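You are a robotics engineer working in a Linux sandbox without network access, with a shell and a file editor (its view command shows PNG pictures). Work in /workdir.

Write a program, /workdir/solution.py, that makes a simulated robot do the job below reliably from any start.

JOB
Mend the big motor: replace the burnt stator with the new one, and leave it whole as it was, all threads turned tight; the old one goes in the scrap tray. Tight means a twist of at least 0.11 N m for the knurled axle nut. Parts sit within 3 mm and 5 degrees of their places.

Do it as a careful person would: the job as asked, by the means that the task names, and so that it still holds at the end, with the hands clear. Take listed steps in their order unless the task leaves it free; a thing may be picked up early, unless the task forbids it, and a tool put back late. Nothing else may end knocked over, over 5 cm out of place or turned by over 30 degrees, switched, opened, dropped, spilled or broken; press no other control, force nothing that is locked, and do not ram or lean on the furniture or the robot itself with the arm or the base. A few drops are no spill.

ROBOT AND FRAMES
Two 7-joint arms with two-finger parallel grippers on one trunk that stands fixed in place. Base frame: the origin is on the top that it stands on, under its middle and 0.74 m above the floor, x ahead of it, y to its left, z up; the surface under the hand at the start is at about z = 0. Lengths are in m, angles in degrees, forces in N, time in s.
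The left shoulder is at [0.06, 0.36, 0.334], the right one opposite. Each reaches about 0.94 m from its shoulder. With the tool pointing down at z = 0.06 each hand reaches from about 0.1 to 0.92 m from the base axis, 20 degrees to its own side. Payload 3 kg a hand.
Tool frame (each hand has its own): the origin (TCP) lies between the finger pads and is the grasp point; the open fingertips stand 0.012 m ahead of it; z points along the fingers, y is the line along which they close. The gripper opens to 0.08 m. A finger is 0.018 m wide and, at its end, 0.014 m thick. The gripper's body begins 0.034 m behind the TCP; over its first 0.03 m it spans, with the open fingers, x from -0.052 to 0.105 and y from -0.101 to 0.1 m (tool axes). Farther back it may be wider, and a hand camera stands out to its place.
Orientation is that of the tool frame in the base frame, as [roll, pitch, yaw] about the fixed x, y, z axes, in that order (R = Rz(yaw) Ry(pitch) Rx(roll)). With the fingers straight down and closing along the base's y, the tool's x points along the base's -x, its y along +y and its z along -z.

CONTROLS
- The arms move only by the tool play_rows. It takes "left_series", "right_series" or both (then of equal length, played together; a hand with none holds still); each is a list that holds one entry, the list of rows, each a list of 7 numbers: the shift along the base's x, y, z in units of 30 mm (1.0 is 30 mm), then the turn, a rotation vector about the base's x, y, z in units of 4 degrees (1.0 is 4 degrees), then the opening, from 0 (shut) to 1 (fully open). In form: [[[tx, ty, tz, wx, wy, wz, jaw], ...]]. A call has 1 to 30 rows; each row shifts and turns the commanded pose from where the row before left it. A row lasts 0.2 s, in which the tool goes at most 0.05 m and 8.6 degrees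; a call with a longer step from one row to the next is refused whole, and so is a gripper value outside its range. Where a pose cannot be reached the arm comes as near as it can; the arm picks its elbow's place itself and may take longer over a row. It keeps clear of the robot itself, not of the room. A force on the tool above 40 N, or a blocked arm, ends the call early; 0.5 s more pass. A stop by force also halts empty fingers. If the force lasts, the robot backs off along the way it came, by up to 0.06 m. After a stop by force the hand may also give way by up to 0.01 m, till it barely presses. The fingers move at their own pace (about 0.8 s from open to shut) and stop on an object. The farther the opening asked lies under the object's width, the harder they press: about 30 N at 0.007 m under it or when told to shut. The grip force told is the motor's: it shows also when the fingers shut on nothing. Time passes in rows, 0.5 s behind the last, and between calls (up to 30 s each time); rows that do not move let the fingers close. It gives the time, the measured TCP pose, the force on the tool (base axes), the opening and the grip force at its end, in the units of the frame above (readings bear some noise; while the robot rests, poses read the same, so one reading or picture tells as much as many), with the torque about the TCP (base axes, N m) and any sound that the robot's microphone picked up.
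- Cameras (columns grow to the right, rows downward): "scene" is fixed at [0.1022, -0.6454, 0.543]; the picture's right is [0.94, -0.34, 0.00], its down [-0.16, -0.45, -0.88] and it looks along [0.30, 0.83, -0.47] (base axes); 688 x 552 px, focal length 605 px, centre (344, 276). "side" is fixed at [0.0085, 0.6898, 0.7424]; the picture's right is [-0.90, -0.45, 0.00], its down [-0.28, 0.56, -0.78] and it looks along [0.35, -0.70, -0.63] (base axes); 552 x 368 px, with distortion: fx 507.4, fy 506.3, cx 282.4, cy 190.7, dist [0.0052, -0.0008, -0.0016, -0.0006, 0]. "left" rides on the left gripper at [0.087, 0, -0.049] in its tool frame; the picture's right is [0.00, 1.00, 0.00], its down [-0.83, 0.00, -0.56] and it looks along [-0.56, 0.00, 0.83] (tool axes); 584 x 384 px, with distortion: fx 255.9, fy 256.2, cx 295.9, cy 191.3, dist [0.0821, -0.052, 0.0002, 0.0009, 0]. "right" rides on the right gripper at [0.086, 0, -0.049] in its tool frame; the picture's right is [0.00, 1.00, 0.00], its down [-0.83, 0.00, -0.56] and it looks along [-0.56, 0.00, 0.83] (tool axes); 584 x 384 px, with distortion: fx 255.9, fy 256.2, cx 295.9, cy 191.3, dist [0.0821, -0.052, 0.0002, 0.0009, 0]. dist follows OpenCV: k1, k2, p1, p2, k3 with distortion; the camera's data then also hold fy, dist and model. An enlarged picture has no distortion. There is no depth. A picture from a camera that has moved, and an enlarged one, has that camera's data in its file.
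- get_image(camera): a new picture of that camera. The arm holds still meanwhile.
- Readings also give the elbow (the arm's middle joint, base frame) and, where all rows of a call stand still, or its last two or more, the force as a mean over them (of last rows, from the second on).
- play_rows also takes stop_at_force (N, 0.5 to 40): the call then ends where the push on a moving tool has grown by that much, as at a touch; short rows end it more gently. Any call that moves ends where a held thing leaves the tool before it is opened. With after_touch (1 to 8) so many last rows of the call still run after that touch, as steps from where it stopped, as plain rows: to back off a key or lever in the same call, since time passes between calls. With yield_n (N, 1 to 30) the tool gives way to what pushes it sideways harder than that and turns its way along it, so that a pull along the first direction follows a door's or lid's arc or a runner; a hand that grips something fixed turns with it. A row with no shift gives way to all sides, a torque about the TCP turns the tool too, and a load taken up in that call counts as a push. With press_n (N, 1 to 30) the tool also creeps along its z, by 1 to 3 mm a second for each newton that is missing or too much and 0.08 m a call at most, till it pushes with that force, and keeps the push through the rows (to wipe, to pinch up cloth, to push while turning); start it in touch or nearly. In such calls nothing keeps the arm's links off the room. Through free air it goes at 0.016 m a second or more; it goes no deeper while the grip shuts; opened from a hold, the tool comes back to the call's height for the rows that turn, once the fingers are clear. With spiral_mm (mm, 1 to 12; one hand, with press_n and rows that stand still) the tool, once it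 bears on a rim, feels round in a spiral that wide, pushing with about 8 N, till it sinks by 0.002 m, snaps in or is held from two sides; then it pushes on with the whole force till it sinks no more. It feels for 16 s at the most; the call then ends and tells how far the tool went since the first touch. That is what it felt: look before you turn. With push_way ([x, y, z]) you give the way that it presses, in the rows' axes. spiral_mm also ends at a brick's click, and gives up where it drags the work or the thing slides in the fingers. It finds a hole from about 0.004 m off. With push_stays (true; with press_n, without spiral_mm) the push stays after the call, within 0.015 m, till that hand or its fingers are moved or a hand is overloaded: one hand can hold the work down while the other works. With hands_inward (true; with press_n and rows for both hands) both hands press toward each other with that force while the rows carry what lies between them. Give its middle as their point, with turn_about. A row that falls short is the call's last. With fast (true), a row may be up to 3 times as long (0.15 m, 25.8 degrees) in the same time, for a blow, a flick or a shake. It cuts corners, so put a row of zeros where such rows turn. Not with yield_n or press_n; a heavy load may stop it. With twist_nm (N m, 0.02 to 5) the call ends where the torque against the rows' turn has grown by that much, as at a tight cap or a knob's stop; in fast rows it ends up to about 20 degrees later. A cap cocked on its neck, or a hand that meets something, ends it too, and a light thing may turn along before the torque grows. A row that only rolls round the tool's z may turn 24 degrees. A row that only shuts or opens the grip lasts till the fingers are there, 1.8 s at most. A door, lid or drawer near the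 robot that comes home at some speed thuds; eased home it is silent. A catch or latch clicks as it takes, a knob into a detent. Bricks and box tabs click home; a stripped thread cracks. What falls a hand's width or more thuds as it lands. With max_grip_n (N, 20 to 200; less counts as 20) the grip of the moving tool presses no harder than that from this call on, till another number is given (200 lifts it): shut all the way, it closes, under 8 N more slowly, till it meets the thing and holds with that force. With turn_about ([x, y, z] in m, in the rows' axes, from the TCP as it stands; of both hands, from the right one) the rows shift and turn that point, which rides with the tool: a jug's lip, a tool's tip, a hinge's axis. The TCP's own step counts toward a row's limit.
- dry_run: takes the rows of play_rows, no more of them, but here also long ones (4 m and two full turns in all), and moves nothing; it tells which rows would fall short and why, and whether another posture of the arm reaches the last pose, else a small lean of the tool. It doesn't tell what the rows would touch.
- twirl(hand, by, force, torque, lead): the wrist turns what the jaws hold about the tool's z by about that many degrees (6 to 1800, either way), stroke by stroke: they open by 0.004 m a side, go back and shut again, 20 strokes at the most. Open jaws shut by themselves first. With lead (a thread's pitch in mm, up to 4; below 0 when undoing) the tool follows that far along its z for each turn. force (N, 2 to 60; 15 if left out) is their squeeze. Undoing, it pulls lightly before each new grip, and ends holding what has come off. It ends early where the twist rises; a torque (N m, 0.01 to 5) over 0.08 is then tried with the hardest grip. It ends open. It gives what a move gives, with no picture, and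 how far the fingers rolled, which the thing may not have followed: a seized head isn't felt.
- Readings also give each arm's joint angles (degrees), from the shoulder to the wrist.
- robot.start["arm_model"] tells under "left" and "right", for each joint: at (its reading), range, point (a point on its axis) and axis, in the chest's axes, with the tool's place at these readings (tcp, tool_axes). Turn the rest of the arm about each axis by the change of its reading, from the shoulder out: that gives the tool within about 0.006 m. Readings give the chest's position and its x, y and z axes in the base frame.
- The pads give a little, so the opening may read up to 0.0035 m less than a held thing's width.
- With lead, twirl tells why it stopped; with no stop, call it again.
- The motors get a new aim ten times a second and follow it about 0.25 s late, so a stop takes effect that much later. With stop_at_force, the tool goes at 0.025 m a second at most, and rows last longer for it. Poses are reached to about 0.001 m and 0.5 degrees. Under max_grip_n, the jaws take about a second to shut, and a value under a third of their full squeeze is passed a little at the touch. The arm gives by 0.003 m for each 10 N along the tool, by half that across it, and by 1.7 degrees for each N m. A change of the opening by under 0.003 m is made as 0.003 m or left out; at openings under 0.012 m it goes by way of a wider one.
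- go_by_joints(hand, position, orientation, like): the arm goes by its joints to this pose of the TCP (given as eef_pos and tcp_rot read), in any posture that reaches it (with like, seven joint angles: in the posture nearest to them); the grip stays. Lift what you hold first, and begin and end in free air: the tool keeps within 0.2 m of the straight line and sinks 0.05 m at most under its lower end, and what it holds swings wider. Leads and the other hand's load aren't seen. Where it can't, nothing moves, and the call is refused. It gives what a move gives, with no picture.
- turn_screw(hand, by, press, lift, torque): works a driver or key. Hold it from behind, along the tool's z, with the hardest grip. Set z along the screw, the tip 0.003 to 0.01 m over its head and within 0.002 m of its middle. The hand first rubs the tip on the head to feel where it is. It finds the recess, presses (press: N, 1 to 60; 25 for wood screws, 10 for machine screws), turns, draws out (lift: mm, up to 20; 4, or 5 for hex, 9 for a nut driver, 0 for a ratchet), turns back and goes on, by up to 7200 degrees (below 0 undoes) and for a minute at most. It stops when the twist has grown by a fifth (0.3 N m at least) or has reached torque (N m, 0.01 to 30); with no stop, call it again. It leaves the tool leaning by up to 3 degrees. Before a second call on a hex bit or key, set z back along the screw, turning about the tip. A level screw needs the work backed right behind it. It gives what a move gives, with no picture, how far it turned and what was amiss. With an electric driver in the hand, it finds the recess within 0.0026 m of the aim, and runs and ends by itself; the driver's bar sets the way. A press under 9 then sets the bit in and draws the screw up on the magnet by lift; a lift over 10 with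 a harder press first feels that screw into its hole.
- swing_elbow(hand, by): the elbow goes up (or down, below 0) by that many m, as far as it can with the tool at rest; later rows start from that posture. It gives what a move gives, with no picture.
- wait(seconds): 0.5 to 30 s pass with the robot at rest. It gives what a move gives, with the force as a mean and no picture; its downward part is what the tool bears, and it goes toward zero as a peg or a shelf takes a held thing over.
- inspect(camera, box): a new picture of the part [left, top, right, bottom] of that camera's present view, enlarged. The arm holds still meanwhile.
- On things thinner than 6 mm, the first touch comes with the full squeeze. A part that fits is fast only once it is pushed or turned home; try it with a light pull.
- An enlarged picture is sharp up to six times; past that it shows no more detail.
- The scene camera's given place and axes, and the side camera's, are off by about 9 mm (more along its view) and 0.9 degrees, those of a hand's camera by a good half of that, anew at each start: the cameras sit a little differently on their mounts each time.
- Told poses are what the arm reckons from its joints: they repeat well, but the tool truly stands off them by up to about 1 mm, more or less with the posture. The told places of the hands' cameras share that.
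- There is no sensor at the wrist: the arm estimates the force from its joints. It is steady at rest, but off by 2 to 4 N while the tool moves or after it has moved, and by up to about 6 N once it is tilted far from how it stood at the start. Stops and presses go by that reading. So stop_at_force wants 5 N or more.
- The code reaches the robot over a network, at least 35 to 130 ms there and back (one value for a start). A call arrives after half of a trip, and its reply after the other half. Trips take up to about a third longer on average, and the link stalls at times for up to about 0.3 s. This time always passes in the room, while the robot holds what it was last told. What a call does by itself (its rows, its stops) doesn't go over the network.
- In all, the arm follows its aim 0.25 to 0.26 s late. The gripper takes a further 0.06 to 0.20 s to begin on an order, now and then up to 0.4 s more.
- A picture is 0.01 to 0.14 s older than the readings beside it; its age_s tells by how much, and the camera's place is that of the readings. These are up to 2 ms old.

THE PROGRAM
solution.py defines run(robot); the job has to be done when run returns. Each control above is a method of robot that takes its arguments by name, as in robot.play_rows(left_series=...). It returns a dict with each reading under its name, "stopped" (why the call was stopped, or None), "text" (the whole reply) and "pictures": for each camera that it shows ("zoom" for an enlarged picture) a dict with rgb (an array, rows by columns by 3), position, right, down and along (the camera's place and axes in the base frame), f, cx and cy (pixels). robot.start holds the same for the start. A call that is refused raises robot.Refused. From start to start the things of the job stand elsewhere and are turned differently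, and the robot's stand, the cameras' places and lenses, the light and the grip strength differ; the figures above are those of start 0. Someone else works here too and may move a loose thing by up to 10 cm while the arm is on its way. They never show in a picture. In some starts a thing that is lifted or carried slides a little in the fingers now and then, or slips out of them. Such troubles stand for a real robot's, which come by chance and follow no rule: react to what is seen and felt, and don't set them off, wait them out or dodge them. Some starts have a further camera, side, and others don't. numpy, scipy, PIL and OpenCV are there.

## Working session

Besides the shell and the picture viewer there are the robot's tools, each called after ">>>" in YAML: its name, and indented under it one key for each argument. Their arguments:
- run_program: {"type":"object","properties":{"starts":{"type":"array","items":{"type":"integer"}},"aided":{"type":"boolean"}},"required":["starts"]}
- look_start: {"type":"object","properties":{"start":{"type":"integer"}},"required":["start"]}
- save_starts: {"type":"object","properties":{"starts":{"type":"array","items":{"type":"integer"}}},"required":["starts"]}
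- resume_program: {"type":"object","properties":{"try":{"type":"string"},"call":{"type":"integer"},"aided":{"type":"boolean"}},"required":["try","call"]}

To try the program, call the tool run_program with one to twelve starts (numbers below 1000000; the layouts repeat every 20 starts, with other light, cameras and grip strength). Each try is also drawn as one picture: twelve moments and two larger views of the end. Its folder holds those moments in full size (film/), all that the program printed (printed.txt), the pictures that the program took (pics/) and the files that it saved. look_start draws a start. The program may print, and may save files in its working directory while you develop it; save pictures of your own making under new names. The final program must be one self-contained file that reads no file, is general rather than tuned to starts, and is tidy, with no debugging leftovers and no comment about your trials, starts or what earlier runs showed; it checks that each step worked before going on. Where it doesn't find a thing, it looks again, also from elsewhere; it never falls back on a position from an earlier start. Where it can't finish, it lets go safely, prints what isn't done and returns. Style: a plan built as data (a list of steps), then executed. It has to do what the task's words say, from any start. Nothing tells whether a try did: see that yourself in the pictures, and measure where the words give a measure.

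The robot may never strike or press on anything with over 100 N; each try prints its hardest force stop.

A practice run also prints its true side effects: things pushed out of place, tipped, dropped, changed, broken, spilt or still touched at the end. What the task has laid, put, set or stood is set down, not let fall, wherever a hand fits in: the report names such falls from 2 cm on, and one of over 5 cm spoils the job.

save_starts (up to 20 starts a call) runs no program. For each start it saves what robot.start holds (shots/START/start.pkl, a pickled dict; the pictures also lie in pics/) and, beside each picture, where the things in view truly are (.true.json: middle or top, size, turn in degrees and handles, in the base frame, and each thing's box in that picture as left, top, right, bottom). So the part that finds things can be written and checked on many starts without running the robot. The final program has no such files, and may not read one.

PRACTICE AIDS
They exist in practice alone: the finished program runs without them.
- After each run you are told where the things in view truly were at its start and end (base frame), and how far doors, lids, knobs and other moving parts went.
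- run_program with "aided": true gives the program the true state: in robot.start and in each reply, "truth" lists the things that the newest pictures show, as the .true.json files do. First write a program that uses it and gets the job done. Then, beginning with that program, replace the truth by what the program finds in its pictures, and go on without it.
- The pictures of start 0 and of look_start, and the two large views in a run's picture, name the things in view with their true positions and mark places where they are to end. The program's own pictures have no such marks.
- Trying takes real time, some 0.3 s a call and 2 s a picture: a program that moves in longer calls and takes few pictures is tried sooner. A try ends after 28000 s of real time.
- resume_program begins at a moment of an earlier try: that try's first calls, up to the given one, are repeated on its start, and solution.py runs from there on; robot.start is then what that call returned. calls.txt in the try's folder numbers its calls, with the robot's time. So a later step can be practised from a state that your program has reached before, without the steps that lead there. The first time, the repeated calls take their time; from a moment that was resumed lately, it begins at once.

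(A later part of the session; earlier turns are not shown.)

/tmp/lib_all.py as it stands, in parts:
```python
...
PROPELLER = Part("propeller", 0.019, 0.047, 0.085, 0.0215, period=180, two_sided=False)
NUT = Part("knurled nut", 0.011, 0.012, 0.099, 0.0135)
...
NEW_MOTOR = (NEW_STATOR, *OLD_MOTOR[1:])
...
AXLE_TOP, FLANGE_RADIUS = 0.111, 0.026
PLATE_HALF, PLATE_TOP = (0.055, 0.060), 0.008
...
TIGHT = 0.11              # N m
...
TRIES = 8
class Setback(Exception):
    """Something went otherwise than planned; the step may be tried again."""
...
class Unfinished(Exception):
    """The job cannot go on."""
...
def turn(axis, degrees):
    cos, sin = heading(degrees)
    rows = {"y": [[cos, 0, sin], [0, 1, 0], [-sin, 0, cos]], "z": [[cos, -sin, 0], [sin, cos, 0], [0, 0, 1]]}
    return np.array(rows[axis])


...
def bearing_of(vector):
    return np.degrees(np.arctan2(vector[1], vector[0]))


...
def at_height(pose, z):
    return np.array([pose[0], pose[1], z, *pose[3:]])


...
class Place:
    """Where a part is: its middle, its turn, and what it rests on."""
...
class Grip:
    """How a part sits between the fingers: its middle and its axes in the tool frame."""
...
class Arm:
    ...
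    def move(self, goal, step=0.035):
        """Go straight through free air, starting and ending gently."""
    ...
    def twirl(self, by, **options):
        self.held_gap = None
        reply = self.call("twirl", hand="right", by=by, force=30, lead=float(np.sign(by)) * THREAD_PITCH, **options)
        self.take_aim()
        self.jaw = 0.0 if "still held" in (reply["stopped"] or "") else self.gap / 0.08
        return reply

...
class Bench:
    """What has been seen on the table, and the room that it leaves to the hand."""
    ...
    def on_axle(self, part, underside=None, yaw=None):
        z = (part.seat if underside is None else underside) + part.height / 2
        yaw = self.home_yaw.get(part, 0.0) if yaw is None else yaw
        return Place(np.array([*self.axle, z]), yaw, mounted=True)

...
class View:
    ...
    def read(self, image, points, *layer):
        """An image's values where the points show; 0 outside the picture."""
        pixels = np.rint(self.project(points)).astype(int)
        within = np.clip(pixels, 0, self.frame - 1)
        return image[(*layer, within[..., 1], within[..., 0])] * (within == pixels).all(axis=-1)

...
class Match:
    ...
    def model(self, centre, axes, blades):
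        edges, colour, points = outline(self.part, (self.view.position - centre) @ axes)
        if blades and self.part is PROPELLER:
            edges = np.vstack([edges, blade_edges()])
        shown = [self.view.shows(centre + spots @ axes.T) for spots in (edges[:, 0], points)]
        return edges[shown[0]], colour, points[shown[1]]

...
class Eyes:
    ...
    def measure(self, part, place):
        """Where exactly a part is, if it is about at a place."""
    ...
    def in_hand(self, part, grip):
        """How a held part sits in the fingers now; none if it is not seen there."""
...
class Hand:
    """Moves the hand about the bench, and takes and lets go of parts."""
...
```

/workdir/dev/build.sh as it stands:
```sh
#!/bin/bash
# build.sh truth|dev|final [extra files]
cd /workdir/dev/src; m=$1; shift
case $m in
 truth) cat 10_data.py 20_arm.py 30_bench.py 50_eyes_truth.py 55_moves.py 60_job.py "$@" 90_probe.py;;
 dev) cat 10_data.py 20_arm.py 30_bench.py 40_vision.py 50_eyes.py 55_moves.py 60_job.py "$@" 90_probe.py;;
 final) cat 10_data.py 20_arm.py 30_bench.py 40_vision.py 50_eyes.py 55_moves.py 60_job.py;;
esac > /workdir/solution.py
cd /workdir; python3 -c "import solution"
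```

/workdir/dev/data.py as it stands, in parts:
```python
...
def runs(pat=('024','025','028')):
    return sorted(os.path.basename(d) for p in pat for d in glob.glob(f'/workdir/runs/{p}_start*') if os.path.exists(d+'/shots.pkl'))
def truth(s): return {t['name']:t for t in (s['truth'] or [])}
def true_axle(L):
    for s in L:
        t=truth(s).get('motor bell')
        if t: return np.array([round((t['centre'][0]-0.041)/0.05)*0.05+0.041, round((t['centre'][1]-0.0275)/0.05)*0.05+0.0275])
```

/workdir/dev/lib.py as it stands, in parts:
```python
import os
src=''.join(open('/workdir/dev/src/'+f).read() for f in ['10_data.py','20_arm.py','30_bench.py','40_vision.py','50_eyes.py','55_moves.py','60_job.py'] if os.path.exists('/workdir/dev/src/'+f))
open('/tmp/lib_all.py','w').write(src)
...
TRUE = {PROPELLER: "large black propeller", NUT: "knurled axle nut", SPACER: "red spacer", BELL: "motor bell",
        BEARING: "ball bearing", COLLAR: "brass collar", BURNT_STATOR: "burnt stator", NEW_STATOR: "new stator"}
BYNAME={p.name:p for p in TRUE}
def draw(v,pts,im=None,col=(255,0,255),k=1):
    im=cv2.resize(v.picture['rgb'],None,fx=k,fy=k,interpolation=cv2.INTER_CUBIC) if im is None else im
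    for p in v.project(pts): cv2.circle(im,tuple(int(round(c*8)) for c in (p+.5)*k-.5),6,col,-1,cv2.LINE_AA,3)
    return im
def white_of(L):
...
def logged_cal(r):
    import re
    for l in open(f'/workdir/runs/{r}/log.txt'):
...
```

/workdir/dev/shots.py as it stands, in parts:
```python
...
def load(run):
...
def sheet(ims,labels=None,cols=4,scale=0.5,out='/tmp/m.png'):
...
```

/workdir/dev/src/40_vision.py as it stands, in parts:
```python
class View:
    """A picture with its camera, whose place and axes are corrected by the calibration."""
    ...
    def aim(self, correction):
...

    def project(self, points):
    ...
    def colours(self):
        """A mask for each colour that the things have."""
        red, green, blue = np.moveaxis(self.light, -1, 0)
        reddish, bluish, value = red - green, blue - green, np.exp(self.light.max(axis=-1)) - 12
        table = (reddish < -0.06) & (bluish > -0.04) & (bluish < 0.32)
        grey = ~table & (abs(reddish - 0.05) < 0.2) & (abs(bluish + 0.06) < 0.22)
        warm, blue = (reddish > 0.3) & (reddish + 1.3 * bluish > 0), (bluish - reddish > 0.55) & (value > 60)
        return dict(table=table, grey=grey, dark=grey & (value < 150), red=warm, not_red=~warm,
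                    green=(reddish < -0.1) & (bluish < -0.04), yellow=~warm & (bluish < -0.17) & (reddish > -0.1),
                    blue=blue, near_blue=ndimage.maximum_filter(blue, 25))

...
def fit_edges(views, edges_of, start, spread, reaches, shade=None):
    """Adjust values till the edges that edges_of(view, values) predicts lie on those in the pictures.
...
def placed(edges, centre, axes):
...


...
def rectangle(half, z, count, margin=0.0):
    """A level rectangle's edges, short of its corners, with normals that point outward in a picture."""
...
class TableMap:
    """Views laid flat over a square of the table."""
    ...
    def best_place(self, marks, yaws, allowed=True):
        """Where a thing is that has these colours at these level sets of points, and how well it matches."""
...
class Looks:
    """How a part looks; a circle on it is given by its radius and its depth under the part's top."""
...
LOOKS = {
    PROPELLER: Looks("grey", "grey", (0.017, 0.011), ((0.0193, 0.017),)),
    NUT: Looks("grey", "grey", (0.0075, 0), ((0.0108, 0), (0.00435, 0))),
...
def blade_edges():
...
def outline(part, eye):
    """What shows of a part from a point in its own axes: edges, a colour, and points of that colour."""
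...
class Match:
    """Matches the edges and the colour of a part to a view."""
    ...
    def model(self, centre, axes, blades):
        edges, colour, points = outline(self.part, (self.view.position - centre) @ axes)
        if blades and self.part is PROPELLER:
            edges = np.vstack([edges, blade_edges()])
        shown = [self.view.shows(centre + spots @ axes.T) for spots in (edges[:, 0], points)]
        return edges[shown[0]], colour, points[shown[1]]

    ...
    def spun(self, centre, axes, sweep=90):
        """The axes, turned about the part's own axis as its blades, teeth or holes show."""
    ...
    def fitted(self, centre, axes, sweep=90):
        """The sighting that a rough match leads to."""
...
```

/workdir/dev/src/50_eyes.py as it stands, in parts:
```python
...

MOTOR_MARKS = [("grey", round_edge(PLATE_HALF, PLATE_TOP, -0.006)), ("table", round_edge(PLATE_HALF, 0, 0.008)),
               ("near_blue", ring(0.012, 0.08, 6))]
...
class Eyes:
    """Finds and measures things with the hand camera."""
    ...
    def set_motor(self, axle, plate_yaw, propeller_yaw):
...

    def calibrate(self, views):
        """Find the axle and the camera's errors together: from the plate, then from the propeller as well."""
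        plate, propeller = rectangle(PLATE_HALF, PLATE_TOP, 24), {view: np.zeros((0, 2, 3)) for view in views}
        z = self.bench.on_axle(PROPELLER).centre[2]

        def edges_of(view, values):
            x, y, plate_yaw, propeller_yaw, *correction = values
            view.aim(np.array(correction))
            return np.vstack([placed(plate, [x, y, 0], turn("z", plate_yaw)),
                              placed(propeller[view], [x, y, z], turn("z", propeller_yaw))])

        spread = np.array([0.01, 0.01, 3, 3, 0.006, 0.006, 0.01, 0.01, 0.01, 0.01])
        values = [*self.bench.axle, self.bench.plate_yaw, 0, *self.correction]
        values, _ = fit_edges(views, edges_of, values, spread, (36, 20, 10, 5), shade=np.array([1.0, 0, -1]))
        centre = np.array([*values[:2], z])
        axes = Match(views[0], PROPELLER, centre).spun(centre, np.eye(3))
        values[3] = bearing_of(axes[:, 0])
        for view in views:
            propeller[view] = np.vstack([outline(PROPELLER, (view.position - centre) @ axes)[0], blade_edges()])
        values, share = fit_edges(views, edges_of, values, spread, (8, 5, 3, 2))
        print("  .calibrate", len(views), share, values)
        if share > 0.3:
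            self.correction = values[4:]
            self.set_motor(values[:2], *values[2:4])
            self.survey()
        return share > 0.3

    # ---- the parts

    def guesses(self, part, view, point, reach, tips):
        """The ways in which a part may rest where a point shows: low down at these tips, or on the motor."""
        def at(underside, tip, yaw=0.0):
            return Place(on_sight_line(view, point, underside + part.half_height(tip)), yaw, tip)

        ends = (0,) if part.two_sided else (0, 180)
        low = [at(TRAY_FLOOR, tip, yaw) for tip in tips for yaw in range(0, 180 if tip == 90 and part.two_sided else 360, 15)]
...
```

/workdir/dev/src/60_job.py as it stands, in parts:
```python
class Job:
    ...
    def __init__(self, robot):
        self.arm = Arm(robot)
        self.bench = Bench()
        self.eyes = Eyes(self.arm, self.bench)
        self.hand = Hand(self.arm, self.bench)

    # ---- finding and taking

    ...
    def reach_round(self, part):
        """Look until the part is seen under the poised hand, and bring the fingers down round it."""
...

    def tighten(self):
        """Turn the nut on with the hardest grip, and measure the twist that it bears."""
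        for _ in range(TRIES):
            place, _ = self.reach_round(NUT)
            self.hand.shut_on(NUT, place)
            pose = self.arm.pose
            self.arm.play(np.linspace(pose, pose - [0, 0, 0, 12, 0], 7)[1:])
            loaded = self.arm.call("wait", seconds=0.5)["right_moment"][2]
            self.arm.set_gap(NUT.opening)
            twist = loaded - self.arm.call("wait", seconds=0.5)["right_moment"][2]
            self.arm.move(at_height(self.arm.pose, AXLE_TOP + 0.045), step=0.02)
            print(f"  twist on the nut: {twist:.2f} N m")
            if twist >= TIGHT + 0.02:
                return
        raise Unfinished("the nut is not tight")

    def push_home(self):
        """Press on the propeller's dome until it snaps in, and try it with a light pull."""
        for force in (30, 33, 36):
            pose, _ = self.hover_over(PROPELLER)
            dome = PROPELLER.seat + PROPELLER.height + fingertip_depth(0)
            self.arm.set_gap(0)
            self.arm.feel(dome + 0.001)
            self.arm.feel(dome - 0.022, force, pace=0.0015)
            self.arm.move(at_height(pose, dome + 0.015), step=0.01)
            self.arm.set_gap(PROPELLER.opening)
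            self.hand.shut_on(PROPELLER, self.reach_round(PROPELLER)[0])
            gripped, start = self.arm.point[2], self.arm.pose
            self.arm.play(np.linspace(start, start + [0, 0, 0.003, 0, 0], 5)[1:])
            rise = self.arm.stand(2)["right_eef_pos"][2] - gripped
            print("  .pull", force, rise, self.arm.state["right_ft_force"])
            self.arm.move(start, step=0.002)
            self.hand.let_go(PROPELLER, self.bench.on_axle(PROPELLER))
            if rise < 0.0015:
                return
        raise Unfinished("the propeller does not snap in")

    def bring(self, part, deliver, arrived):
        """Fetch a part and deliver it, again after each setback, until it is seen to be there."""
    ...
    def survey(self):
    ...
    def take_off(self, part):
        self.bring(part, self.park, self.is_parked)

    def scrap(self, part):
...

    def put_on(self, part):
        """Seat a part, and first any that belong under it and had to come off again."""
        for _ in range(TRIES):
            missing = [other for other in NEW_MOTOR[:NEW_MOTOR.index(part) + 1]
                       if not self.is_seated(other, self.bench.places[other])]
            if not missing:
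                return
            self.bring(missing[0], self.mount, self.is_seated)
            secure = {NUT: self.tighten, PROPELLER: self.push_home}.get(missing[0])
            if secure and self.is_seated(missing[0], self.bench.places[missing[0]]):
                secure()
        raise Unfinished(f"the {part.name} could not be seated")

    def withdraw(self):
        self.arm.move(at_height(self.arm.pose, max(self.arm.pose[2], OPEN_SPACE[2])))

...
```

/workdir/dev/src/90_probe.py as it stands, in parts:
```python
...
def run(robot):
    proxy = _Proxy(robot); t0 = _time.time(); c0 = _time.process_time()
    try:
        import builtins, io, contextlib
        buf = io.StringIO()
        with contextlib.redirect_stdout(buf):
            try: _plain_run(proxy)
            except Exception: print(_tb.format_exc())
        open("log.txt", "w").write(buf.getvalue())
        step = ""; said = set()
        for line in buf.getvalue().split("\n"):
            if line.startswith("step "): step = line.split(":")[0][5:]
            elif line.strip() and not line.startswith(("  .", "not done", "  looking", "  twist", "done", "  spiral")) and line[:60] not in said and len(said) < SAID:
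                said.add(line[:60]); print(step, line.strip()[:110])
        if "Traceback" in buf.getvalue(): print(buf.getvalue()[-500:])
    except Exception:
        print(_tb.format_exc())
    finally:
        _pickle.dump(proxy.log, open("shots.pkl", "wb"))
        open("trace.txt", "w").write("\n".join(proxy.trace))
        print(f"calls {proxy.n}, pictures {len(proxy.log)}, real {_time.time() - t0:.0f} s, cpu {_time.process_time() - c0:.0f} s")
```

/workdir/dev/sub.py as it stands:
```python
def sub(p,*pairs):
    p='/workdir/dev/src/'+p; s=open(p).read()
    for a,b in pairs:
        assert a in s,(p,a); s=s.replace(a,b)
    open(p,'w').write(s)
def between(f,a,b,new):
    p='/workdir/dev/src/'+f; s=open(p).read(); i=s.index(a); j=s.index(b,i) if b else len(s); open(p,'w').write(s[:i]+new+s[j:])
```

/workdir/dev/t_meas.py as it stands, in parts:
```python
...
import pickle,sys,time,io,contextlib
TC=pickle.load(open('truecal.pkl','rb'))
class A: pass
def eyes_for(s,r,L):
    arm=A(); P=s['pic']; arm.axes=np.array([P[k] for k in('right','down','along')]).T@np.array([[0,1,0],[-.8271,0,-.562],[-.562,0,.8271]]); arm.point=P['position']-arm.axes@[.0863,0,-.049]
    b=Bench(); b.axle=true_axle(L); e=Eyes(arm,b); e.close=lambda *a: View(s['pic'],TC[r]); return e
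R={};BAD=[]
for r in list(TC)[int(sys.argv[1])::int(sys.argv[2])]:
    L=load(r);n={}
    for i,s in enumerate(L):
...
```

View /tmp/m.png

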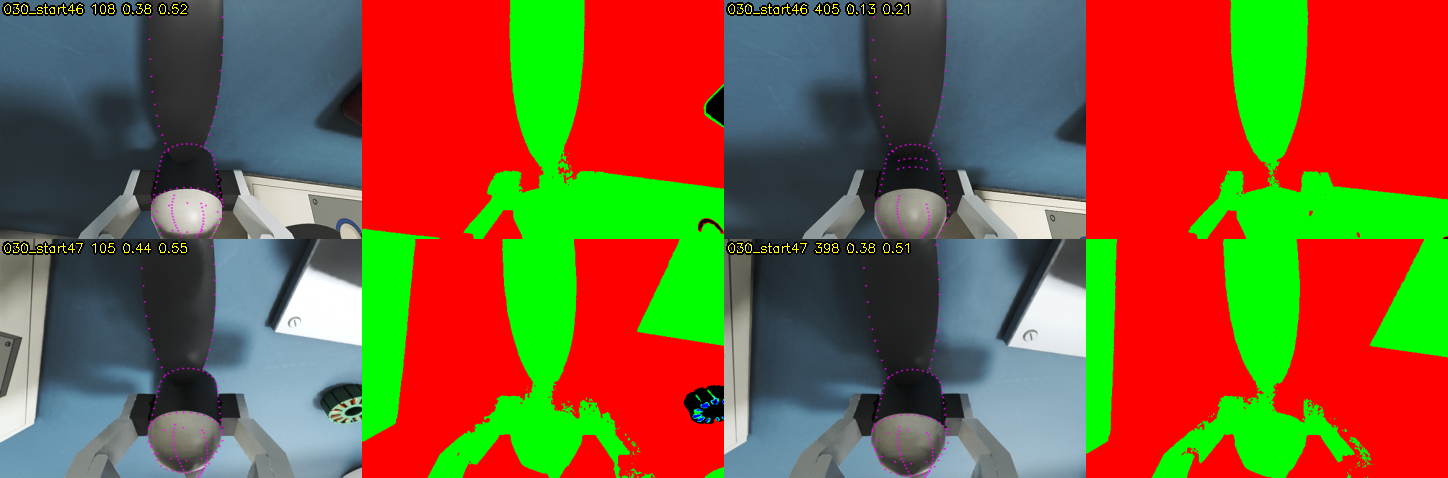

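```bash
cd /workdir/dev; cat > /tmp/e.py <<'E'
import sys,re; sys.path.insert(0,'/workdir/dev')
from sub import *
sub('40_vision.py',
('dark=grey & (value < 150),','dark=value < np.where(grey, 150, 55),'),
('PROPELLER: Looks("grey", "grey",','PROPELLER: Looks("grey", "dark",'),
('near_blue=ndimage.maximum_filter(blue, 25))','near_blue=ndimage.maximum_filter(blue, 45))'),
('return dict(table=table, grey=grey,','return dict(table=table, not_table=~table | blue, grey=grey,'),
('''            edges = np.vstack([edges, blade_edges()])
''','''            body, blade = (np.float32(self.view.project(centre + spots[:, 0] @ axes.T))
                           for spots in (edges[:48], blade_edges()))
            free = [cv2.pointPolygonTest(body, pixel, False) < 0 for pixel in blade]
            edges = np.vstack([edges, blade_edges()[free]])
'''))
sub('50_eyes.py',
('MOTOR_MARKS = [("grey",','MOTOR_MARKS = [("not_table",'))
between('50_eyes.py','    def calibrate(self, views):','    # ---- the parts','''    def fit_motor(self, views, plate_yaw):
        """Fit the motor and the camera's errors together: to the plate, then to the propeller as well."""
        plate, propeller = rectangle(PLATE_HALF, PLATE_TOP, 24), {view: np.zeros((0, 2, 3)) for view in views}
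        z = self.bench.on_axle(PROPELLER).centre[2]

        def edges_of(view, values):
            x, y, plate_yaw, propeller_yaw, *correction = values
            view.aim(np.array(correction))
            return np.vstack([placed(plate, [x, y, 0], turn("z", plate_yaw)),
                              placed(propeller[view], [x, y, z], turn("z", propeller_yaw))])

        spread = np.array([0.01, 0.01, 10, 3, 0.006, 0.006, 0.01, 0.01, 0.01, 0.01])
        values = [*self.bench.axle, plate_yaw, 0, *self.correction]
        values, _ = fit_edges(views, edges_of, values, spread, (36, 36, 20, 10, 5), shade=np.array([1.0, 0, -1]))
        centre = np.array([*values[:2], z])
        axes = Match(views[0], PROPELLER, centre).spun(centre, np.eye(3))
        values[3] = bearing_of(axes[:, 0])
        for view in views:
            propeller[view] = np.vstack([outline(PROPELLER, (view.position - centre) @ axes)[0], blade_edges()])
        return fit_edges(views, edges_of, values, spread, (8, 5, 3, 2))

    def calibrate(self, views):
        """Find the axle and correct the camera; tell whether the views fit well enough."""
        fits = [self.fit_motor(views, self.bench.plate_yaw + more) for more in range(0, 180, 30)]
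        values, share = max(fits, key=lambda fit: fit[1])
        print("  .calibrate", len(views), share, values, *(f"{fit[1]:.2f}" for fit in fits))
        if share < 0.55:
            return False
        self.correction = values[4:]
        self.set_motor(values[:2], *values[2:4])
        self.survey()
        return True

''')
between('60_job.py','    def tighten(self):','    def push_home(','''    def tighten(self):
        """Turn the nut on in a fresh grip until the wrist measures more than the twist asked for."""
        for torque in TIGHT * np.array([1.6, 1.4, 1.2]):
            self.reach_round(NUT)
            outcome = self.arm.twirl(720, torque=float(torque))["stopped"] or ""
            self.arm.move(at_height(self.arm.pose, AXLE_TOP + 0.045), step=0.02)
            if "torque asked for" in outcome:
                print(f"  the nut bears a twist of {torque:.2f} N m")
                return
        raise Setback("the nut is not tight")

''')
between('60_job.py','    def put_on(self, part):','    def withdraw(','''    def put_on(self, part):
        """Seat a part, and first any that belong under it and had to come off again."""
        for _ in range(TRIES):
            missing = [other for other in NEW_MOTOR[:NEW_MOTOR.index(part) + 1] if other not in self.fitted]
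            if not missing:
                return
            if self.bring(missing[0], self.mount, self.is_seated):
                secure = {NUT: self.tighten, PROPELLER: self.push_home}.get(missing[0])
                if secure:
                    secure()
                self.fitted.add(missing[0])
        raise Unfinished(f"the {part.name} could not be seated")

''')
sub('60_job.py',
('''        self.hand = Hand(self.arm, self.bench)
''','''        self.hand = Hand(self.arm, self.bench)
        self.fitted = set()     # the parts that are back on the motor for good
'''),
('''        self.bring(part, self.park, self.is_parked)
''','''        self.fitted.discard(part)
        if not self.bring(part, self.park, self.is_parked):
            self.bring(part, self.park, self.is_parked)
'''))
sub('90_probe.py',('"  twist",','"  the nut bears",'))
E
python3 /tmp/e.py; cat > t_cal.py <<'E'
from lib import *
import io,contextlib,sys,time
from multiprocessing import Pool
def one(r):
    L=load(r); w=white_of(L); ax=true_axle(L); o=r[2:]
    b=Bench(); e=Eyes(None,b); e.survey=lambda:0
    for s in [s for s in L if 'locate' in s['path'] and 'calibrate' in s['path']][:2]:
        v=View(s['pic'],np.zeros(6),w); v.frame[1]=265
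        q,p=TableMap([v],ax,.2,.0015).best_place(MOTOR_MARKS,range(-90,90,3)); o+=f" {q:.2f} {np.rint(1000*(p.centre[:2]-ax))} {p.yaw}"
    e.set_motor(p.centre[:2],p.yaw,0)
    views=[View(s['pic'],np.zeros(6),w) for s in L if s['path'][2]=='close' and s['path'][3]=='calibrate' or s['path'][1]=='close' and s['path'][2]=='calibrate']
    t=time.time()
    with contextlib.redirect_stdout(io.StringIO()) as out: e.calibrate(views)
    return o+f" | {(1000*(b.axle-ax)).round(1)} {b.plate_yaw:.1f} {out.getvalue().split(']')[1].strip()} {time.time()-t:.0f}s"
print('\n'.join(Pool(4).map(one,runs(sys.argv[1].split(',')))))
E
nproc; OMP_NUM_THREADS=1 python3 t_cal.py 030
```

```text
2
0_start41 0.93 [-2. -0.] 0.0 0.90 [-2.  3.] 3.0 | [-1.1  0.5] 179.9 0.75 0.76 0.40 0.40 0.61 0.76 9s
0_start42 0.93 [-5.  6.] 0.0 0.88 [-6.  6.] 3.0 | [-0.2 -0.4] 180.0 0.78 0.77 0.42 0.43 0.61 0.78 9s
0_start43 0.93 [ 1. -3.] 0.0 0.80 [-2. -2.] 0.0 | [-0.4  0.1] 0.2 0.75 0.76 0.39 0.39 0.36 0.75 10s
0_start45 0.93 [7. 3.] 0.0 0.86 [ 7. -0.] 0.0 | [0.3 1.2] 179.9 0.81 0.81 0.43 0.43 0.43 0.81 8s
0_start46 0.93 [-0. -2.] 0.0 0.87 [-3. -2.] 0.0 | [-0.5 -1. ] 0.1 0.73 0.73 0.38 0.38 0.38 0.73 7s
0_start47 0.92 [10.  1.] 0.0 0.86 [10. -0.] 0.0 | [ 0.3 -0.8] 0.2 0.82 0.81 0.38 0.43 0.43 0.81 7s
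0_start54 0.93 [-0.  6.] 0.0 0.85 [ 3. 15.] -90.0 | [-0.2 -1. ] -0.1 0.44 0.43 0.75 0.75 0.75 0.43 6s
0_start57 0.93 [4. 6.] 0.0 0.86 [ 3. -6.] -90.0 | [-1.  -0.1] 0.2 0.39 0.38 0.75 0.76 0.76 0.39 7s
```

```bash
cd /workdir/dev; python3 - <<'E'
from sub import *
sub('60_job.py',('''        if not self.bring(part, self.park, self.is_parked):
            self.bring(part, self.park, self.is_parked)
''','''        self.bring(part, self.park, self.is_parked)
'''))
s=open('t_meas.py').read()
s=s.replace("TC=pickle.load(open('truecal.pkl','rb'))","TC={r:logged_cal(r) for r in sys.argv[1].split(',')}").replace("View(s['pic'],TC[r])","View(s['pic'],TC[r],white)").replace("list(TC)[int(sys.argv[1])::int(sys.argv[2])]","TC").replace("L=load(r);n={}","L=load(r);n={};white=white_of(L)")
open('t_meas2.py','w').write(s)
E
OMP_NUM_THREADS=1 python3 t_meas2.py 030_start41,030_start43,030_start46,030_start47 | cut -c1-175; ./build.sh dev
```

```text
depth, down, right, tilt away, tilt right, yaw
bearing      hand  n 12 q [0.7  0.74 0.77] mean [-0.7  0.1  0.2 -0.4  0.1  0. ] sd [0.6 0.5 0.7 0.3 0.5 0. ] max [1.8 1.1 1.1 0.9 1.4 0. ]
bearing      mount n  8 q [0.68 0.68 0.71] mean [-0.9 -0.6  0.5  0.5 -0.1  0. ] sd [0.6 0.5 0.8 0.2 0.3 0. ] max [1.7 1.2 1.3 0.9 0.6 0. ]
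bearing      table n  8 q [0.74 0.75 0.76] mean [-0.9 -0.2  0.2 -0.1 -0.1 -0. ] sd [0.5 0.5 1.  0.2 0.1 0. ] max [1.7 0.9 1.5 0.3 0.4 0. ]
bell         hand  n 12 q [0.75 0.75 0.79] mean [-0.3 -0.1  0.4  0.  -0.1  0.3] sd [0.7 0.4 0.5 0.3 0.3 1.7] max [1.2 0.9 1.2 0.6 0.6 3.3]
bell         mount n  8 q [0.75 0.75 0.76] mean [ 0.5 -0.3  0.6  0.3 -0.1 -1.4] sd [0.4 0.5 0.7 0.1 0.3 1.7] max [1.1 1.1 1.4 0.4 0.6 4.4]
bell         table n  8 q [0.78 0.8  0.82] mean [ 0.  -0.3  0.2  0.   0.  -0.8] sd [0.4 0.3 0.8 0.1 0.2 1.5] max [0.6 0.7 1.2 0.2 0.3 3.3]
brass collar hand  n 12 q [0.57 0.59 0.69] mean [ 0.2  0.   0.1 -0.2 -0.2  0. ] sd [0.9 0.5 0.7 0.3 0.3 0. ] max [1.8 0.9 1.2 0.6 0.8 0. ]
brass collar mount n  8 q [0.6  0.6  0.65] mean [ 0.9 -0.4  0.5 -1.   0.  -0. ] sd [0.4 0.5 0.6 0.2 0.3 0. ] max [1.5 0.9 1.2 1.3 0.7 0. ]
brass collar table n  8 q [0.81 0.82 0.84] mean [ 1.  -0.1  0.1 -0.5  0.  -0. ] sd [0.5 0.5 1.  0.2 0.3 0. ] max [1.9 0.8 1.6 0.9 0.6 0. ]
burnt stator hand  n  4 q [0.63 0.64 0.68] mean [-0.6  0.7  0.1 -0.6  0.   0. ] sd [0.3 0.4 0.9 0.4 0.4 2.1] max [0.9 1.1 1.3 1.1 0.6 3.2]
burnt stator mount n  4 q [0.51 0.51 0.54] mean [-0.3 -0.5  0.4 -0.2 -0.1 -1.6] sd [0.5 0.6 1.  0.1 0.5 1.7] max [1.1 1.1 2.  0.2 0.8 4.2]
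burnt stator table n  6 q [0.7  0.71 0.73] mean [-0.3  0.1 -0.  -0.7  0.8 -0.6] sd [0.5 0.6 0.8 0.8 1.4 1.5] max [0.8 0.9 1.5 2.5 3.2 2.6]
knurled nut  hand  n 12 q [0.55 0.58 0.65] mean [0.9 0.5 0.4 0.2 0.1 0. ] sd [0.7 0.5 0.6 0.5 0.5 0. ] max [2.6 1.4 1.2 1.1 1.2 0. ]
knurled nut  mount n 16 q [0.53 0.54 0.56] mean [-0.   0.   0.4  0.7 -0.  -0. ] sd [1.  0.8 0.6 0.5 0.8 0. ] max [1.8 1.2 1.3 1.5 2.4 0. ]
knurled nut  table n  8 q [0.63 0.64 0.65] mean [2.1 0.7 0.4 0.6 0.5 0. ] sd [0.7 0.6 0.7 0.6 0.9 0. ] max [3.2 1.4 1.  1.6 1.7 0. ]
new stator   hand  n  8 q [0.59 0.61 0.64] mean [-0.6  0.1  0.1 -0.  -0.  -0.8] sd [0.3 0.3 0.9 0.2 0.5 2. ] max [1.1 0.7 1.4 0.4 1.  3.4]
new stator   mount n  4 q [0.58 0.59 0.62] mean [-0.7 -0.   0.5 -0.   0.  -1.1] sd [0.4 0.6 1.1 0.  0.2 2.1] max [1.2 0.9 1.9 0.  0.4 4.5]
new stator   table n 12 q [0.68 0.69 0.7 ] mean [-0.7 -0.2  0.3  0.1 -1.1 -0.8] sd [0.3 0.7 1.1 1.4 0.9 1.7] max [1.3 1.3 2.  2.4 2.2 5.3]
propeller    hand  n 12 q [0.52 0.54 0.59] mean [ 0.1 -0.2 -0.2  1.2  0.3 -0.1] sd [0.5 0.6 0.8 0.6 0.4 0.2] max [1.  1.  1.3 2.  1.  0.4]
propeller    mount n  8 q [0.65 0.66 0.68] mean [-0.7 -0.2  0.3 -0.2  0.2  0.2] sd [0.6 0.6 0.5 0.  0.2 0.2] max [1.7 1.1 0.8 0.2 0.6 0.5]
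propeller    table n 11 q [0.6  0.61 0.68] mean [-0.9  0.1 -0.2 -0.5  0.2 -0.1] sd [0.6 0.4 0.9 0.1 0.2 0.1] max [1.4 1.1 1.4 0.6 0.7 0.3]
red spacer   hand  n 12 q [0.72 0.76 0.77] mean [-0.4  0.3  0.3  1.4 -0.   0. ] sd [0.9 0.5 0.7 0.8 0.5 0. ] max [1.6 1.2 1.4 2.3 1.2 0. ]
red spacer   mount n  8 q [0.61 0.61 0.62] mean [ 0.2 -0.5  0.5  0.7 -0.6  0. ] sd [0.7 0.4 0.6 1.3 0.6 0. ] max [1.2 1.2 1.2 3.6 1.6 0. ]
red spacer   table n  8 q [0.85 0.85 0.86] mean [ 0.6  0.2  0.6 -0.2 -0.2 -0. ] sd [0.6 0.4 0.8 0.2 0.4 0. ] max [1.5 0.6 1.3 0.4 0.8 0. ]
```

>>> run_program:
  starts: [42,46,54,57,45,48,49,50]
  aided: true

```text
start 42: the program ran to its end; ended at 868 s after 444 calls; force stops 0; side effects: none; picture: runs/032_start42/film.png
truly, at the start (base frame, m): new stator middle [0.273, 0.089, 0.007], turned -86.0 degrees; motor bell middle [0.291, 0.228, 0.07], turned -90.0 degrees; large black propeller middle [0.291, 0.228, 0.108], turned -90.0 degrees; lift scrap top [0.368, 0.02, 0.004], turned -90.0 degrees; motor leaflet middle [0.491, 0.321, 0.133], turned -99.0 degrees; scrap tray middle [0.368, 0.02, 0.014], turned -90.0 degrees
truly, at the end (base frame, m): new stator middle [0.291, 0.228, 0.056], turned -32.0 degrees; motor bell middle [0.291, 0.227, 0.07], turned -92.0 degrees; large black propeller middle [0.291, 0.227, 0.108], turned -90.0 degrees; burnt stator middle [0.37, 0.019, 0.011], turned -130.0 degrees; lift scrap top [0.368, 0.02, 0.004], turned -90.0 degrees; scrap tray middle [0.368, 0.02, 0.014], turned -90.0 degrees; motor leaflet middle [0.491, 0.321, 0.133], turned -99.0 degrees
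5 WRONG 86 new stator [ 4.8085  0.0572 16.6129] 27 0
5 WRONG 87 new stator [ 2.7745 -1.6478  6.975 ] 21 0
calls 444, pictures 78, real 335 s, cpu 24 s

start 46: the program ran to its end; ended at 984 s after 491 calls; force stops 0; side effects: none; picture: runs/032_start46/film.png
truly, at the start (base frame, m): new stator middle [0.098, -0.04, 0.007], turned -47.0 degrees; motor bell middle [0.191, 0.178, 0.07], turned -90.0 degrees; large black propeller middle [0.191, 0.178, 0.108], turned -90.0 degrees; lift scrap top [0.225, -0.014, 0.004], turned -84.0 degrees; motor leaflet middle [0.432, 0.133, 0.133], turned -81.0 degrees
truly, at the end (base frame, m): new stator middle [0.191, 0.177, 0.056], turned -29.0 degrees; motor bell middle [0.191, 0.177, 0.07], turned -90.0 degrees; large black propeller middle [0.191, 0.177, 0.108], turned -90.0 degrees; burnt stator middle [0.227, -0.016, 0.011], turned -119.0 degrees; lift scrap top [0.225, -0.014, 0.004], turned -84.0 degrees; scrap tray middle [0.225, -0.014, 0.014], turned -84.0 degrees; motor leaflet middle [0.432, 0.133, 0.133], turned -81.0 degrees
9 bell: it slipped out of the fingers
9 WRONG 175 bell [ 28.8874  -1.5857 -41.    ] 90 0
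calls 491, pictures 91, real 375 s, cpu 30 s

start 54: the program ran to its end; ended at 1215 s after 448 calls; force stops 0; side effects: none; picture: runs/032_start54/film.png
truly, at the start (base frame, m): new stator middle [0.186, 0.064, 0.007], turned -61.0 degrees; motor bell middle [0.191, 0.228, 0.07], turned -90.0 degrees; large black propeller middle [0.191, 0.227, 0.108], turned -90.0 degrees; lift scrap top [0.237, -0.051, 0.004], turned -107.0 degrees; motor leaflet middle [0.412, 0.321, 0.133], turned -76.0 degrees
truly, at the end (base frame, m): new stator middle [0.191, 0.227, 0.056], turned -126.0 degrees; motor bell middle [0.191, 0.228, 0.07], turned -91.0 degrees; large black propeller middle [0.191, 0.228, 0.108], turned -90.0 degrees; burnt stator middle [0.239, -0.052, 0.011], turned -108.0 degrees; lift scrap top [0.237, -0.051, 0.004], turned -107.0 degrees; scrap tray middle [0.237, -0.051, 0.014], turned -107.0 degrees; motor leaflet middle [0.412, 0.321, 0.133], turned -76.0 degrees; main board middle [0.226, -0.343, 0.019], turned -2.0 degrees
calls 448, pictures 75, real 433 s, cpu 21 s

start 57: the program ran to its end; ended at 716 s after 458 calls; force stops 12, the hardest at 60 N; side effects: none; picture: runs/032_start57/film.png
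truly, at the start (base frame, m): new stator middle [0.124, 0.126, 0.007], turned -16.0 degrees; motor bell middle [0.291, 0.278, 0.07], turned -90.0 degrees; large black propeller middle [0.291, 0.278, 0.108], turned -90.0 degrees; lift scrap top [0.234, 0.033, 0.004], turned 158.0 degrees; motor leaflet middle [0.595, 0.194, 0.133], turned -90.0 degrees
truly, at the end (base frame, m): new stator middle [0.124, 0.126, 0.007], turned -16.0 degrees; brass collar middle [0.183, 0.204, 0.004], turned -100.0 degrees; ball bearing middle [0.209, 0.157, 0.004], turned -120.0 degrees; motor bell middle [0.352, 0.098, 0.02], turned -120.0 degrees; red spacer middle [0.329, 0.17, 0.007], turned -123.0 degrees; knurled axle nut middle [0.268, 0.166, 0.006], turned -155.0 degrees; large black propeller middle [0.405, 0.217, 0.024], turned -80.0 degrees; burnt stator middle [0.291, 0.278, 0.056], turned -91.0 degrees; lift scrap top [0.234, 0.033, 0.004], turned 158.0 degrees; scrap tray middle [0.234, 0.033, 0.014], turned 158.0 degrees; motor leaflet middle [0.595, 0.194, 0.133], turned -90.0 degrees
12 WRONG 239 burnt stator [ 3.8681  5.4109 13.0974] 0 0
12 WRONG 244 burnt stator [ 4.5436  6.2492 12.0531] 0 0
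12 burnt stator: the fingers shut to 0.0077 m
12 WRONG 254 burnt stator [ 4.6442  6.5285 11.3101] 0 0
12 WRONG 277 burnt stator [-5.7031  4.5723 10.5578] 0 0
12 WRONG 283 burnt stator [-7.417   3.7012 11.6066] 9 0
12 burnt stator: the fingers shut to 0.0075 m
12 WRONG 294 burnt stator [-8.3448  1.5384 10.6838] 10 0
12 WRONG 317 burnt stator [ 2.4485  4.3876 10.0832] 0 0
calls 458, pictures 55, real 264 s, cpu 31 s

start 45: the program ran to its end; ended at 911 s after 457 calls; force stops 0; side effects: none; picture: runs/032_start45/film.png
truly, at the start (base frame, m): new stator middle [0.27, 0.046, 0.007], turned -170.0 degrees; motor bell middle [0.291, 0.178, 0.07], turned -90.0 degrees; large black propeller middle [0.291, 0.178, 0.108], turned -90.0 degrees; lift scrap top [0.254, -0.089, 0.004], turned -124.0 degrees; motor leaflet middle [0.494, 0.169, 0.133], turned -95.0 degrees
truly, at the end (base frame, m): new stator middle [0.291, 0.177, 0.056], turned 149.0 degrees; motor bell middle [0.292, 0.178, 0.07], turned 3.0 degrees; large black propeller middle [0.292, 0.178, 0.108], turned -90.0 degrees; burnt stator middle [0.254, -0.089, 0.011], turned -53.0 degrees; lift scrap top [0.254, -0.089, 0.004], turned -124.0 degrees; scrap tray middle [0.254, -0.089, 0.014], turned -124.0 degrees; motor leaflet middle [0.494, 0.169, 0.133], turned -95.0 degrees
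5 WRONG 86 new stator [ 2.7345 -0.5478 16.2876] 26 0
calls 457, pictures 78, real 362 s, cpu 23 s

start 48: the program ran to its end; ended at 912 s after 469 calls; force stops 0; side effects: none; picture: runs/032_start48/film.png
truly, at the start (base frame, m): new stator middle [0.214, 0.053, 0.007], turned 58.0 degrees; motor bell middle [0.241, 0.228, 0.07], turned -90.0 degrees; large black propeller middle [0.241, 0.228, 0.108], turned -90.0 degrees; lift scrap top [0.188, -0.075, 0.004], turned -75.0 degrees; motor leaflet middle [0.506, 0.091, 0.133], turned -107.0 degrees
truly, at the end (base frame, m): new stator middle [0.241, 0.227, 0.056], turned -4.0 degrees; motor bell middle [0.241, 0.227, 0.07], turned -89.0 degrees; large black propeller middle [0.241, 0.227, 0.108], turned -90.0 degrees; burnt stator middle [0.189, -0.076, 0.011], turned -82.0 degrees; lift scrap top [0.188, -0.075, 0.004], turned -75.0 degrees; scrap tray middle [0.188, -0.075, 0.014], turned -75.0 degrees; motor leaflet middle [0.506, 0.091, 0.133], turned -107.0 degrees; main board middle [0.276, -0.342, 0.019], turned -2.0 degrees
18 HANDWRONG 370 knurled nut [-4.718  -0.2096  2.5663]
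calls 469, pictures 82, real 359 s, cpu 25 s

start 49: the program ran to its end; ended at 879 s after 445 calls; force stops 0; side effects: none; picture: runs/032_start49/film.png
truly, at the start (base frame, m): new stator middle [0.133, 0.058, 0.007], turned 41.0 degrees; motor bell middle [0.241, 0.128, 0.07], turned -90.0 degrees; large black propeller middle [0.241, 0.128, 0.108], turned -90.0 degrees; lift scrap top [0.294, -0.111, 0.004], turned 75.0 degrees; motor leaflet middle [0.543, 0.171, 0.133], turned -85.0 degrees
truly, at the end (base frame, m): motor bell middle [0.241, 0.127, 0.07], turned -61.0 degrees; large black propeller middle [0.241, 0.127, 0.108], turned -90.0 degrees; burnt stator middle [0.295, -0.11, 0.011], turned -175.0 degrees; lift scrap top [0.294, -0.111, 0.004], turned 75.0 degrees; scrap tray middle [0.294, -0.111, 0.014], turned 75.0 degrees; motor leaflet middle [0.543, 0.171, 0.133], turned -85.0 degrees
calls 445, pictures 78, real 337 s, cpu 24 s

start 50: the program ran to its end; ended at 865 s after 492 calls; force stops 1, the hardest at 40 N; side effects: none; picture: runs/032_start50/film.png
truly, at the start (base frame, m): new stator middle [0.197, 0.014, 0.007], turned 17.0 degrees; motor bell middle [0.241, 0.128, 0.07], turned -90.0 degrees; large black propeller middle [0.241, 0.127, 0.108], turned -90.0 degrees; lift scrap top [0.339, -0.14, 0.004], turned -79.0 degrees; motor leaflet middle [0.52, 0.211, 0.133], turned -81.0 degrees; scrap tray middle [0.339, -0.14, 0.014], turned -79.0 degrees
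truly, at the end (base frame, m): new stator middle [0.241, 0.127, 0.056], turned -30.0 degrees; brass collar middle [0.143, 0.066, 0.004], turned -100.0 degrees; ball bearing middle [0.287, -0.026, 0.004], turned -100.0 degrees; motor bell middle [0.356, 0.04, 0.02], turned -120.0 degrees; red spacer middle [0.294, 0.025, 0.007], turned -80.0 degrees; knurled axle nut middle [0.141, 0.127, 0.006], turned 50.0 degrees; large black propeller middle [0.328, 0.225, 0.024], turned -80.0 degrees; burnt stator middle [0.338, -0.139, 0.011], turned -151.0 degrees; lift scrap top [0.339, -0.14, 0.004], turned -79.0 degrees; motor leaflet middle [0.52, 0.211, 0.133], turned -81.0 degrees; scrap tray middle [0.339, -0.14, 0.014], turned -79.0 degrees
3 the motor could not be measured
13 new stator: the fingers met something on their way down
13 stopped: the new stator could not be brought to its place
calls 492, pictures 79, real 296 s, cpu 32 s
```

```bash
cd /workdir/dev; cat > t_show.py <<'E'
"""t_show.py run:call ... : re-measure with current code, draw truth (green) and fit (magenta)"""
from lib import *
import sys,io,contextlib
class A: pass
def eyes_for(s,L,cal,white):
    arm=A(); P=s['pic']; st=s['state']; arm.point=np.array(st['right_eef_pos']); arm.axes=Rotation.from_euler('xyz',st['right_tcp_rot'],degrees=True).as_matrix()
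    b=Bench(); b.axle=true_axle(L); e=Eyes(arm,b); e.view=View(P,cal,white); e.close=lambda *a: e.view; return e
def true_pose(t):
    return np.array([*t['centre'][:2],np.mean(t['foot_top_z'])])
def redo(r,s,L,cal,white):
    e=eyes_for(s,L,cal,white); p=BYNAME[s['loc']['part']]; t=truth(s).get(TRUE[p]); got=[]
    orig=Match.fitted
    def f(self,*a,**k): x=orig(self,*a,**k); got.append(x); return x
    Match.fitted=f
    with contextlib.redirect_stdout(io.StringIO()):
        res=e.in_hand(p,Grip(**s['loc']['grip'])) if 'in_hand' in s['path'] else e.measure(p,Place(**s['loc']['place']))
    Match.fitted=orig
    return e,p,t,got,res
if __name__=='__main__':
  ims=[];lab=[]
  for a in sys.argv[1:]:
    r,ns=a.split(':'); L=load(r); cal=logged_cal(r); white=white_of(L)
    for s in [s for s in L if str(s['n']) in ns.split(',')]:
        e,p,t,got,res=redo(r,s,L,cal,white); v=e.view; im=v.picture['rgb'].copy(); o=f"{r[4:]} {s['n']}"
        if got:
            S=max(got); m=Match(v,p,S.centre); im=draw(v,placed(m.model(S.centre,S.axes,True)[0],S.centre,S.axes)[:,0],im); o+=f" fit {S.score:.2f} tip {np.degrees(np.arccos(S.axes[2,2])):.0f}"
            if t: o+=f" {(1000*(S.centre-true_pose(t))).round()}"
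        if t and t['tilt']<3:
            c=true_pose(t); m=Match(v,p,c); S=m.fitted(c,turn('z',t['yaw']+90)); im=draw(v,placed(m.model(S.centre,S.axes,True)[0],S.centre,S.axes)[::2,0],im,(0,255,0)); o+=f" true {S.score:.2f}"
        print(o,[round(float(g.score),2) for g in got],t and (t['centre'],t['tilt'])); ims.append(im); lab.append(o)
  sheet(ims,lab,min(3,len(ims)),.8)
E
sed -i 's/^    for l in open(f.\/workdir\/runs\/{r}\/log.txt.):/    for l in list(open(f"\/workdir\/runs\/{r}\/log.txt"))[::-1]:/' lib.py
python3 t_show.py 032_start57:239,283 032_start42:86,87 032_start46:175 032_start48:370; grep -E "calibrate |locate" ../runs/032_start50/log.txt | cut -c1-200 | head -6;  grep -A22 "^step 13" ../runs/032_start50/log.txt | cut -c1-150 | grep -v "measure"
```

```text
start57 239 fit 0.49 tip 4 [ 4.  5. 13.] true 0.42 [0.43, 0.49, 0.43, 0.49, 0.37] ([0.29, 0.278, 0.056], 0)
start57 283 fit 0.43 tip 9 [-7.  4. 12.] true 0.42 [0.43, 0.4, 0.39, 0.37, 0.32] ([0.29, 0.278, 0.056], 0)
start42 86 fit 0.43 tip 27 [ 5.  0. 15.] true 0.70 [0.19, 0.28, 0.43, 0.24, 0.19] ([0.273, 0.089, 0.007], 0)
start42 87 fit 0.61 tip 21 [ 3. -2.  4.] true 0.75 [0.23, 0.61, 0.57, 0.31, 0.31] ([0.273, 0.089, 0.007], 0)
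start46 175 fit 0.39 tip 90 [ 29.  -2. -41.] true 0.87 [0.39, 0.39, 0.35, 0.27, 0.26] ([0.191, 0.177, 0.07], 0)
start48 370 fit 0.56 tip 1 [ 1.  5. -3.] true 0.51 [0.56] ([0.242, 0.225, 0.132], 1)
step 3: measure the motor and calibrate the hand camera on it
  .locate 0.9245871 Place(centre=array([0.2425, 0.124 , 0.    ]), yaw=0.0, tip=0.0, mounted=False)
  .locate 0.88894176 Place(centre=array([0.3725, 0.053 , 0.    ]), yaw=3.0, tip=0.0, mounted=False)
  .calibrate 6 0.23787878787878788 [  0.3668   0.0531  68.8459 -90.1386  -0.0037  -0.0015   0.0029   0.0055   0.0077  -0.0016] 0.22 0.24 0.24 0.23 0.23 0.22
  .locate 0.90187335 Place(centre=array([0.2475, 0.1245, 0.    ]), yaw=-3.0, tip=0.0, mounted=False)
  .locate 0.87384725 Place(centre=array([0.373 , 0.0205, 0.    ]), yaw=-90.0, tip=0.0, mounted=False)
step 13: fit the new stator
  .place 325 new stator (array([0.198 , 0.0144, 0.007 ]), -17, 0, False) ([0.197, 0.014, 0.007], 17.0, 0)
  new stator: the fingers met something on their way down
  .place 335 new stator (array([0.1981, 0.0144, 0.007 ]), -18, 0, False) ([0.197, 0.014, 0.007], 17.0, 0)
  new stator: the fingers met something on their way down
  .place 345 new stator (array([0.1979, 0.0145, 0.007 ]), -16, 0, False) ([0.197, 0.014, 0.007], 17.0, 0)
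  new stator: the fingers met something on their way down
  .place 355 new stator (array([0.1982, 0.0145, 0.007 ]), -16, 0, False) ([0.197, 0.014, 0.007], 17.0, 0)
  new stator: the fingers met something on their way down
  .place 365 new stator (array([0.198 , 0.0144, 0.007 ]), -17, 0, False) ([0.197, 0.014, 0.007], 17.0, 0)
  new stator: the fingers met something on their way down
  .place 375 new stator (array([0.198 , 0.0146, 0.007 ]), -17, 0, False) ([0.197, 0.014, 0.007], 17.0, 0)
  new stator: the fingers met something on their way down
  .place 385 new stator (array([0.198 , 0.0145, 0.007 ]), -16, 0, False) ([0.197, 0.014, 0.007], 17.0, 0)
  new stator: the fingers met something on their way down
```

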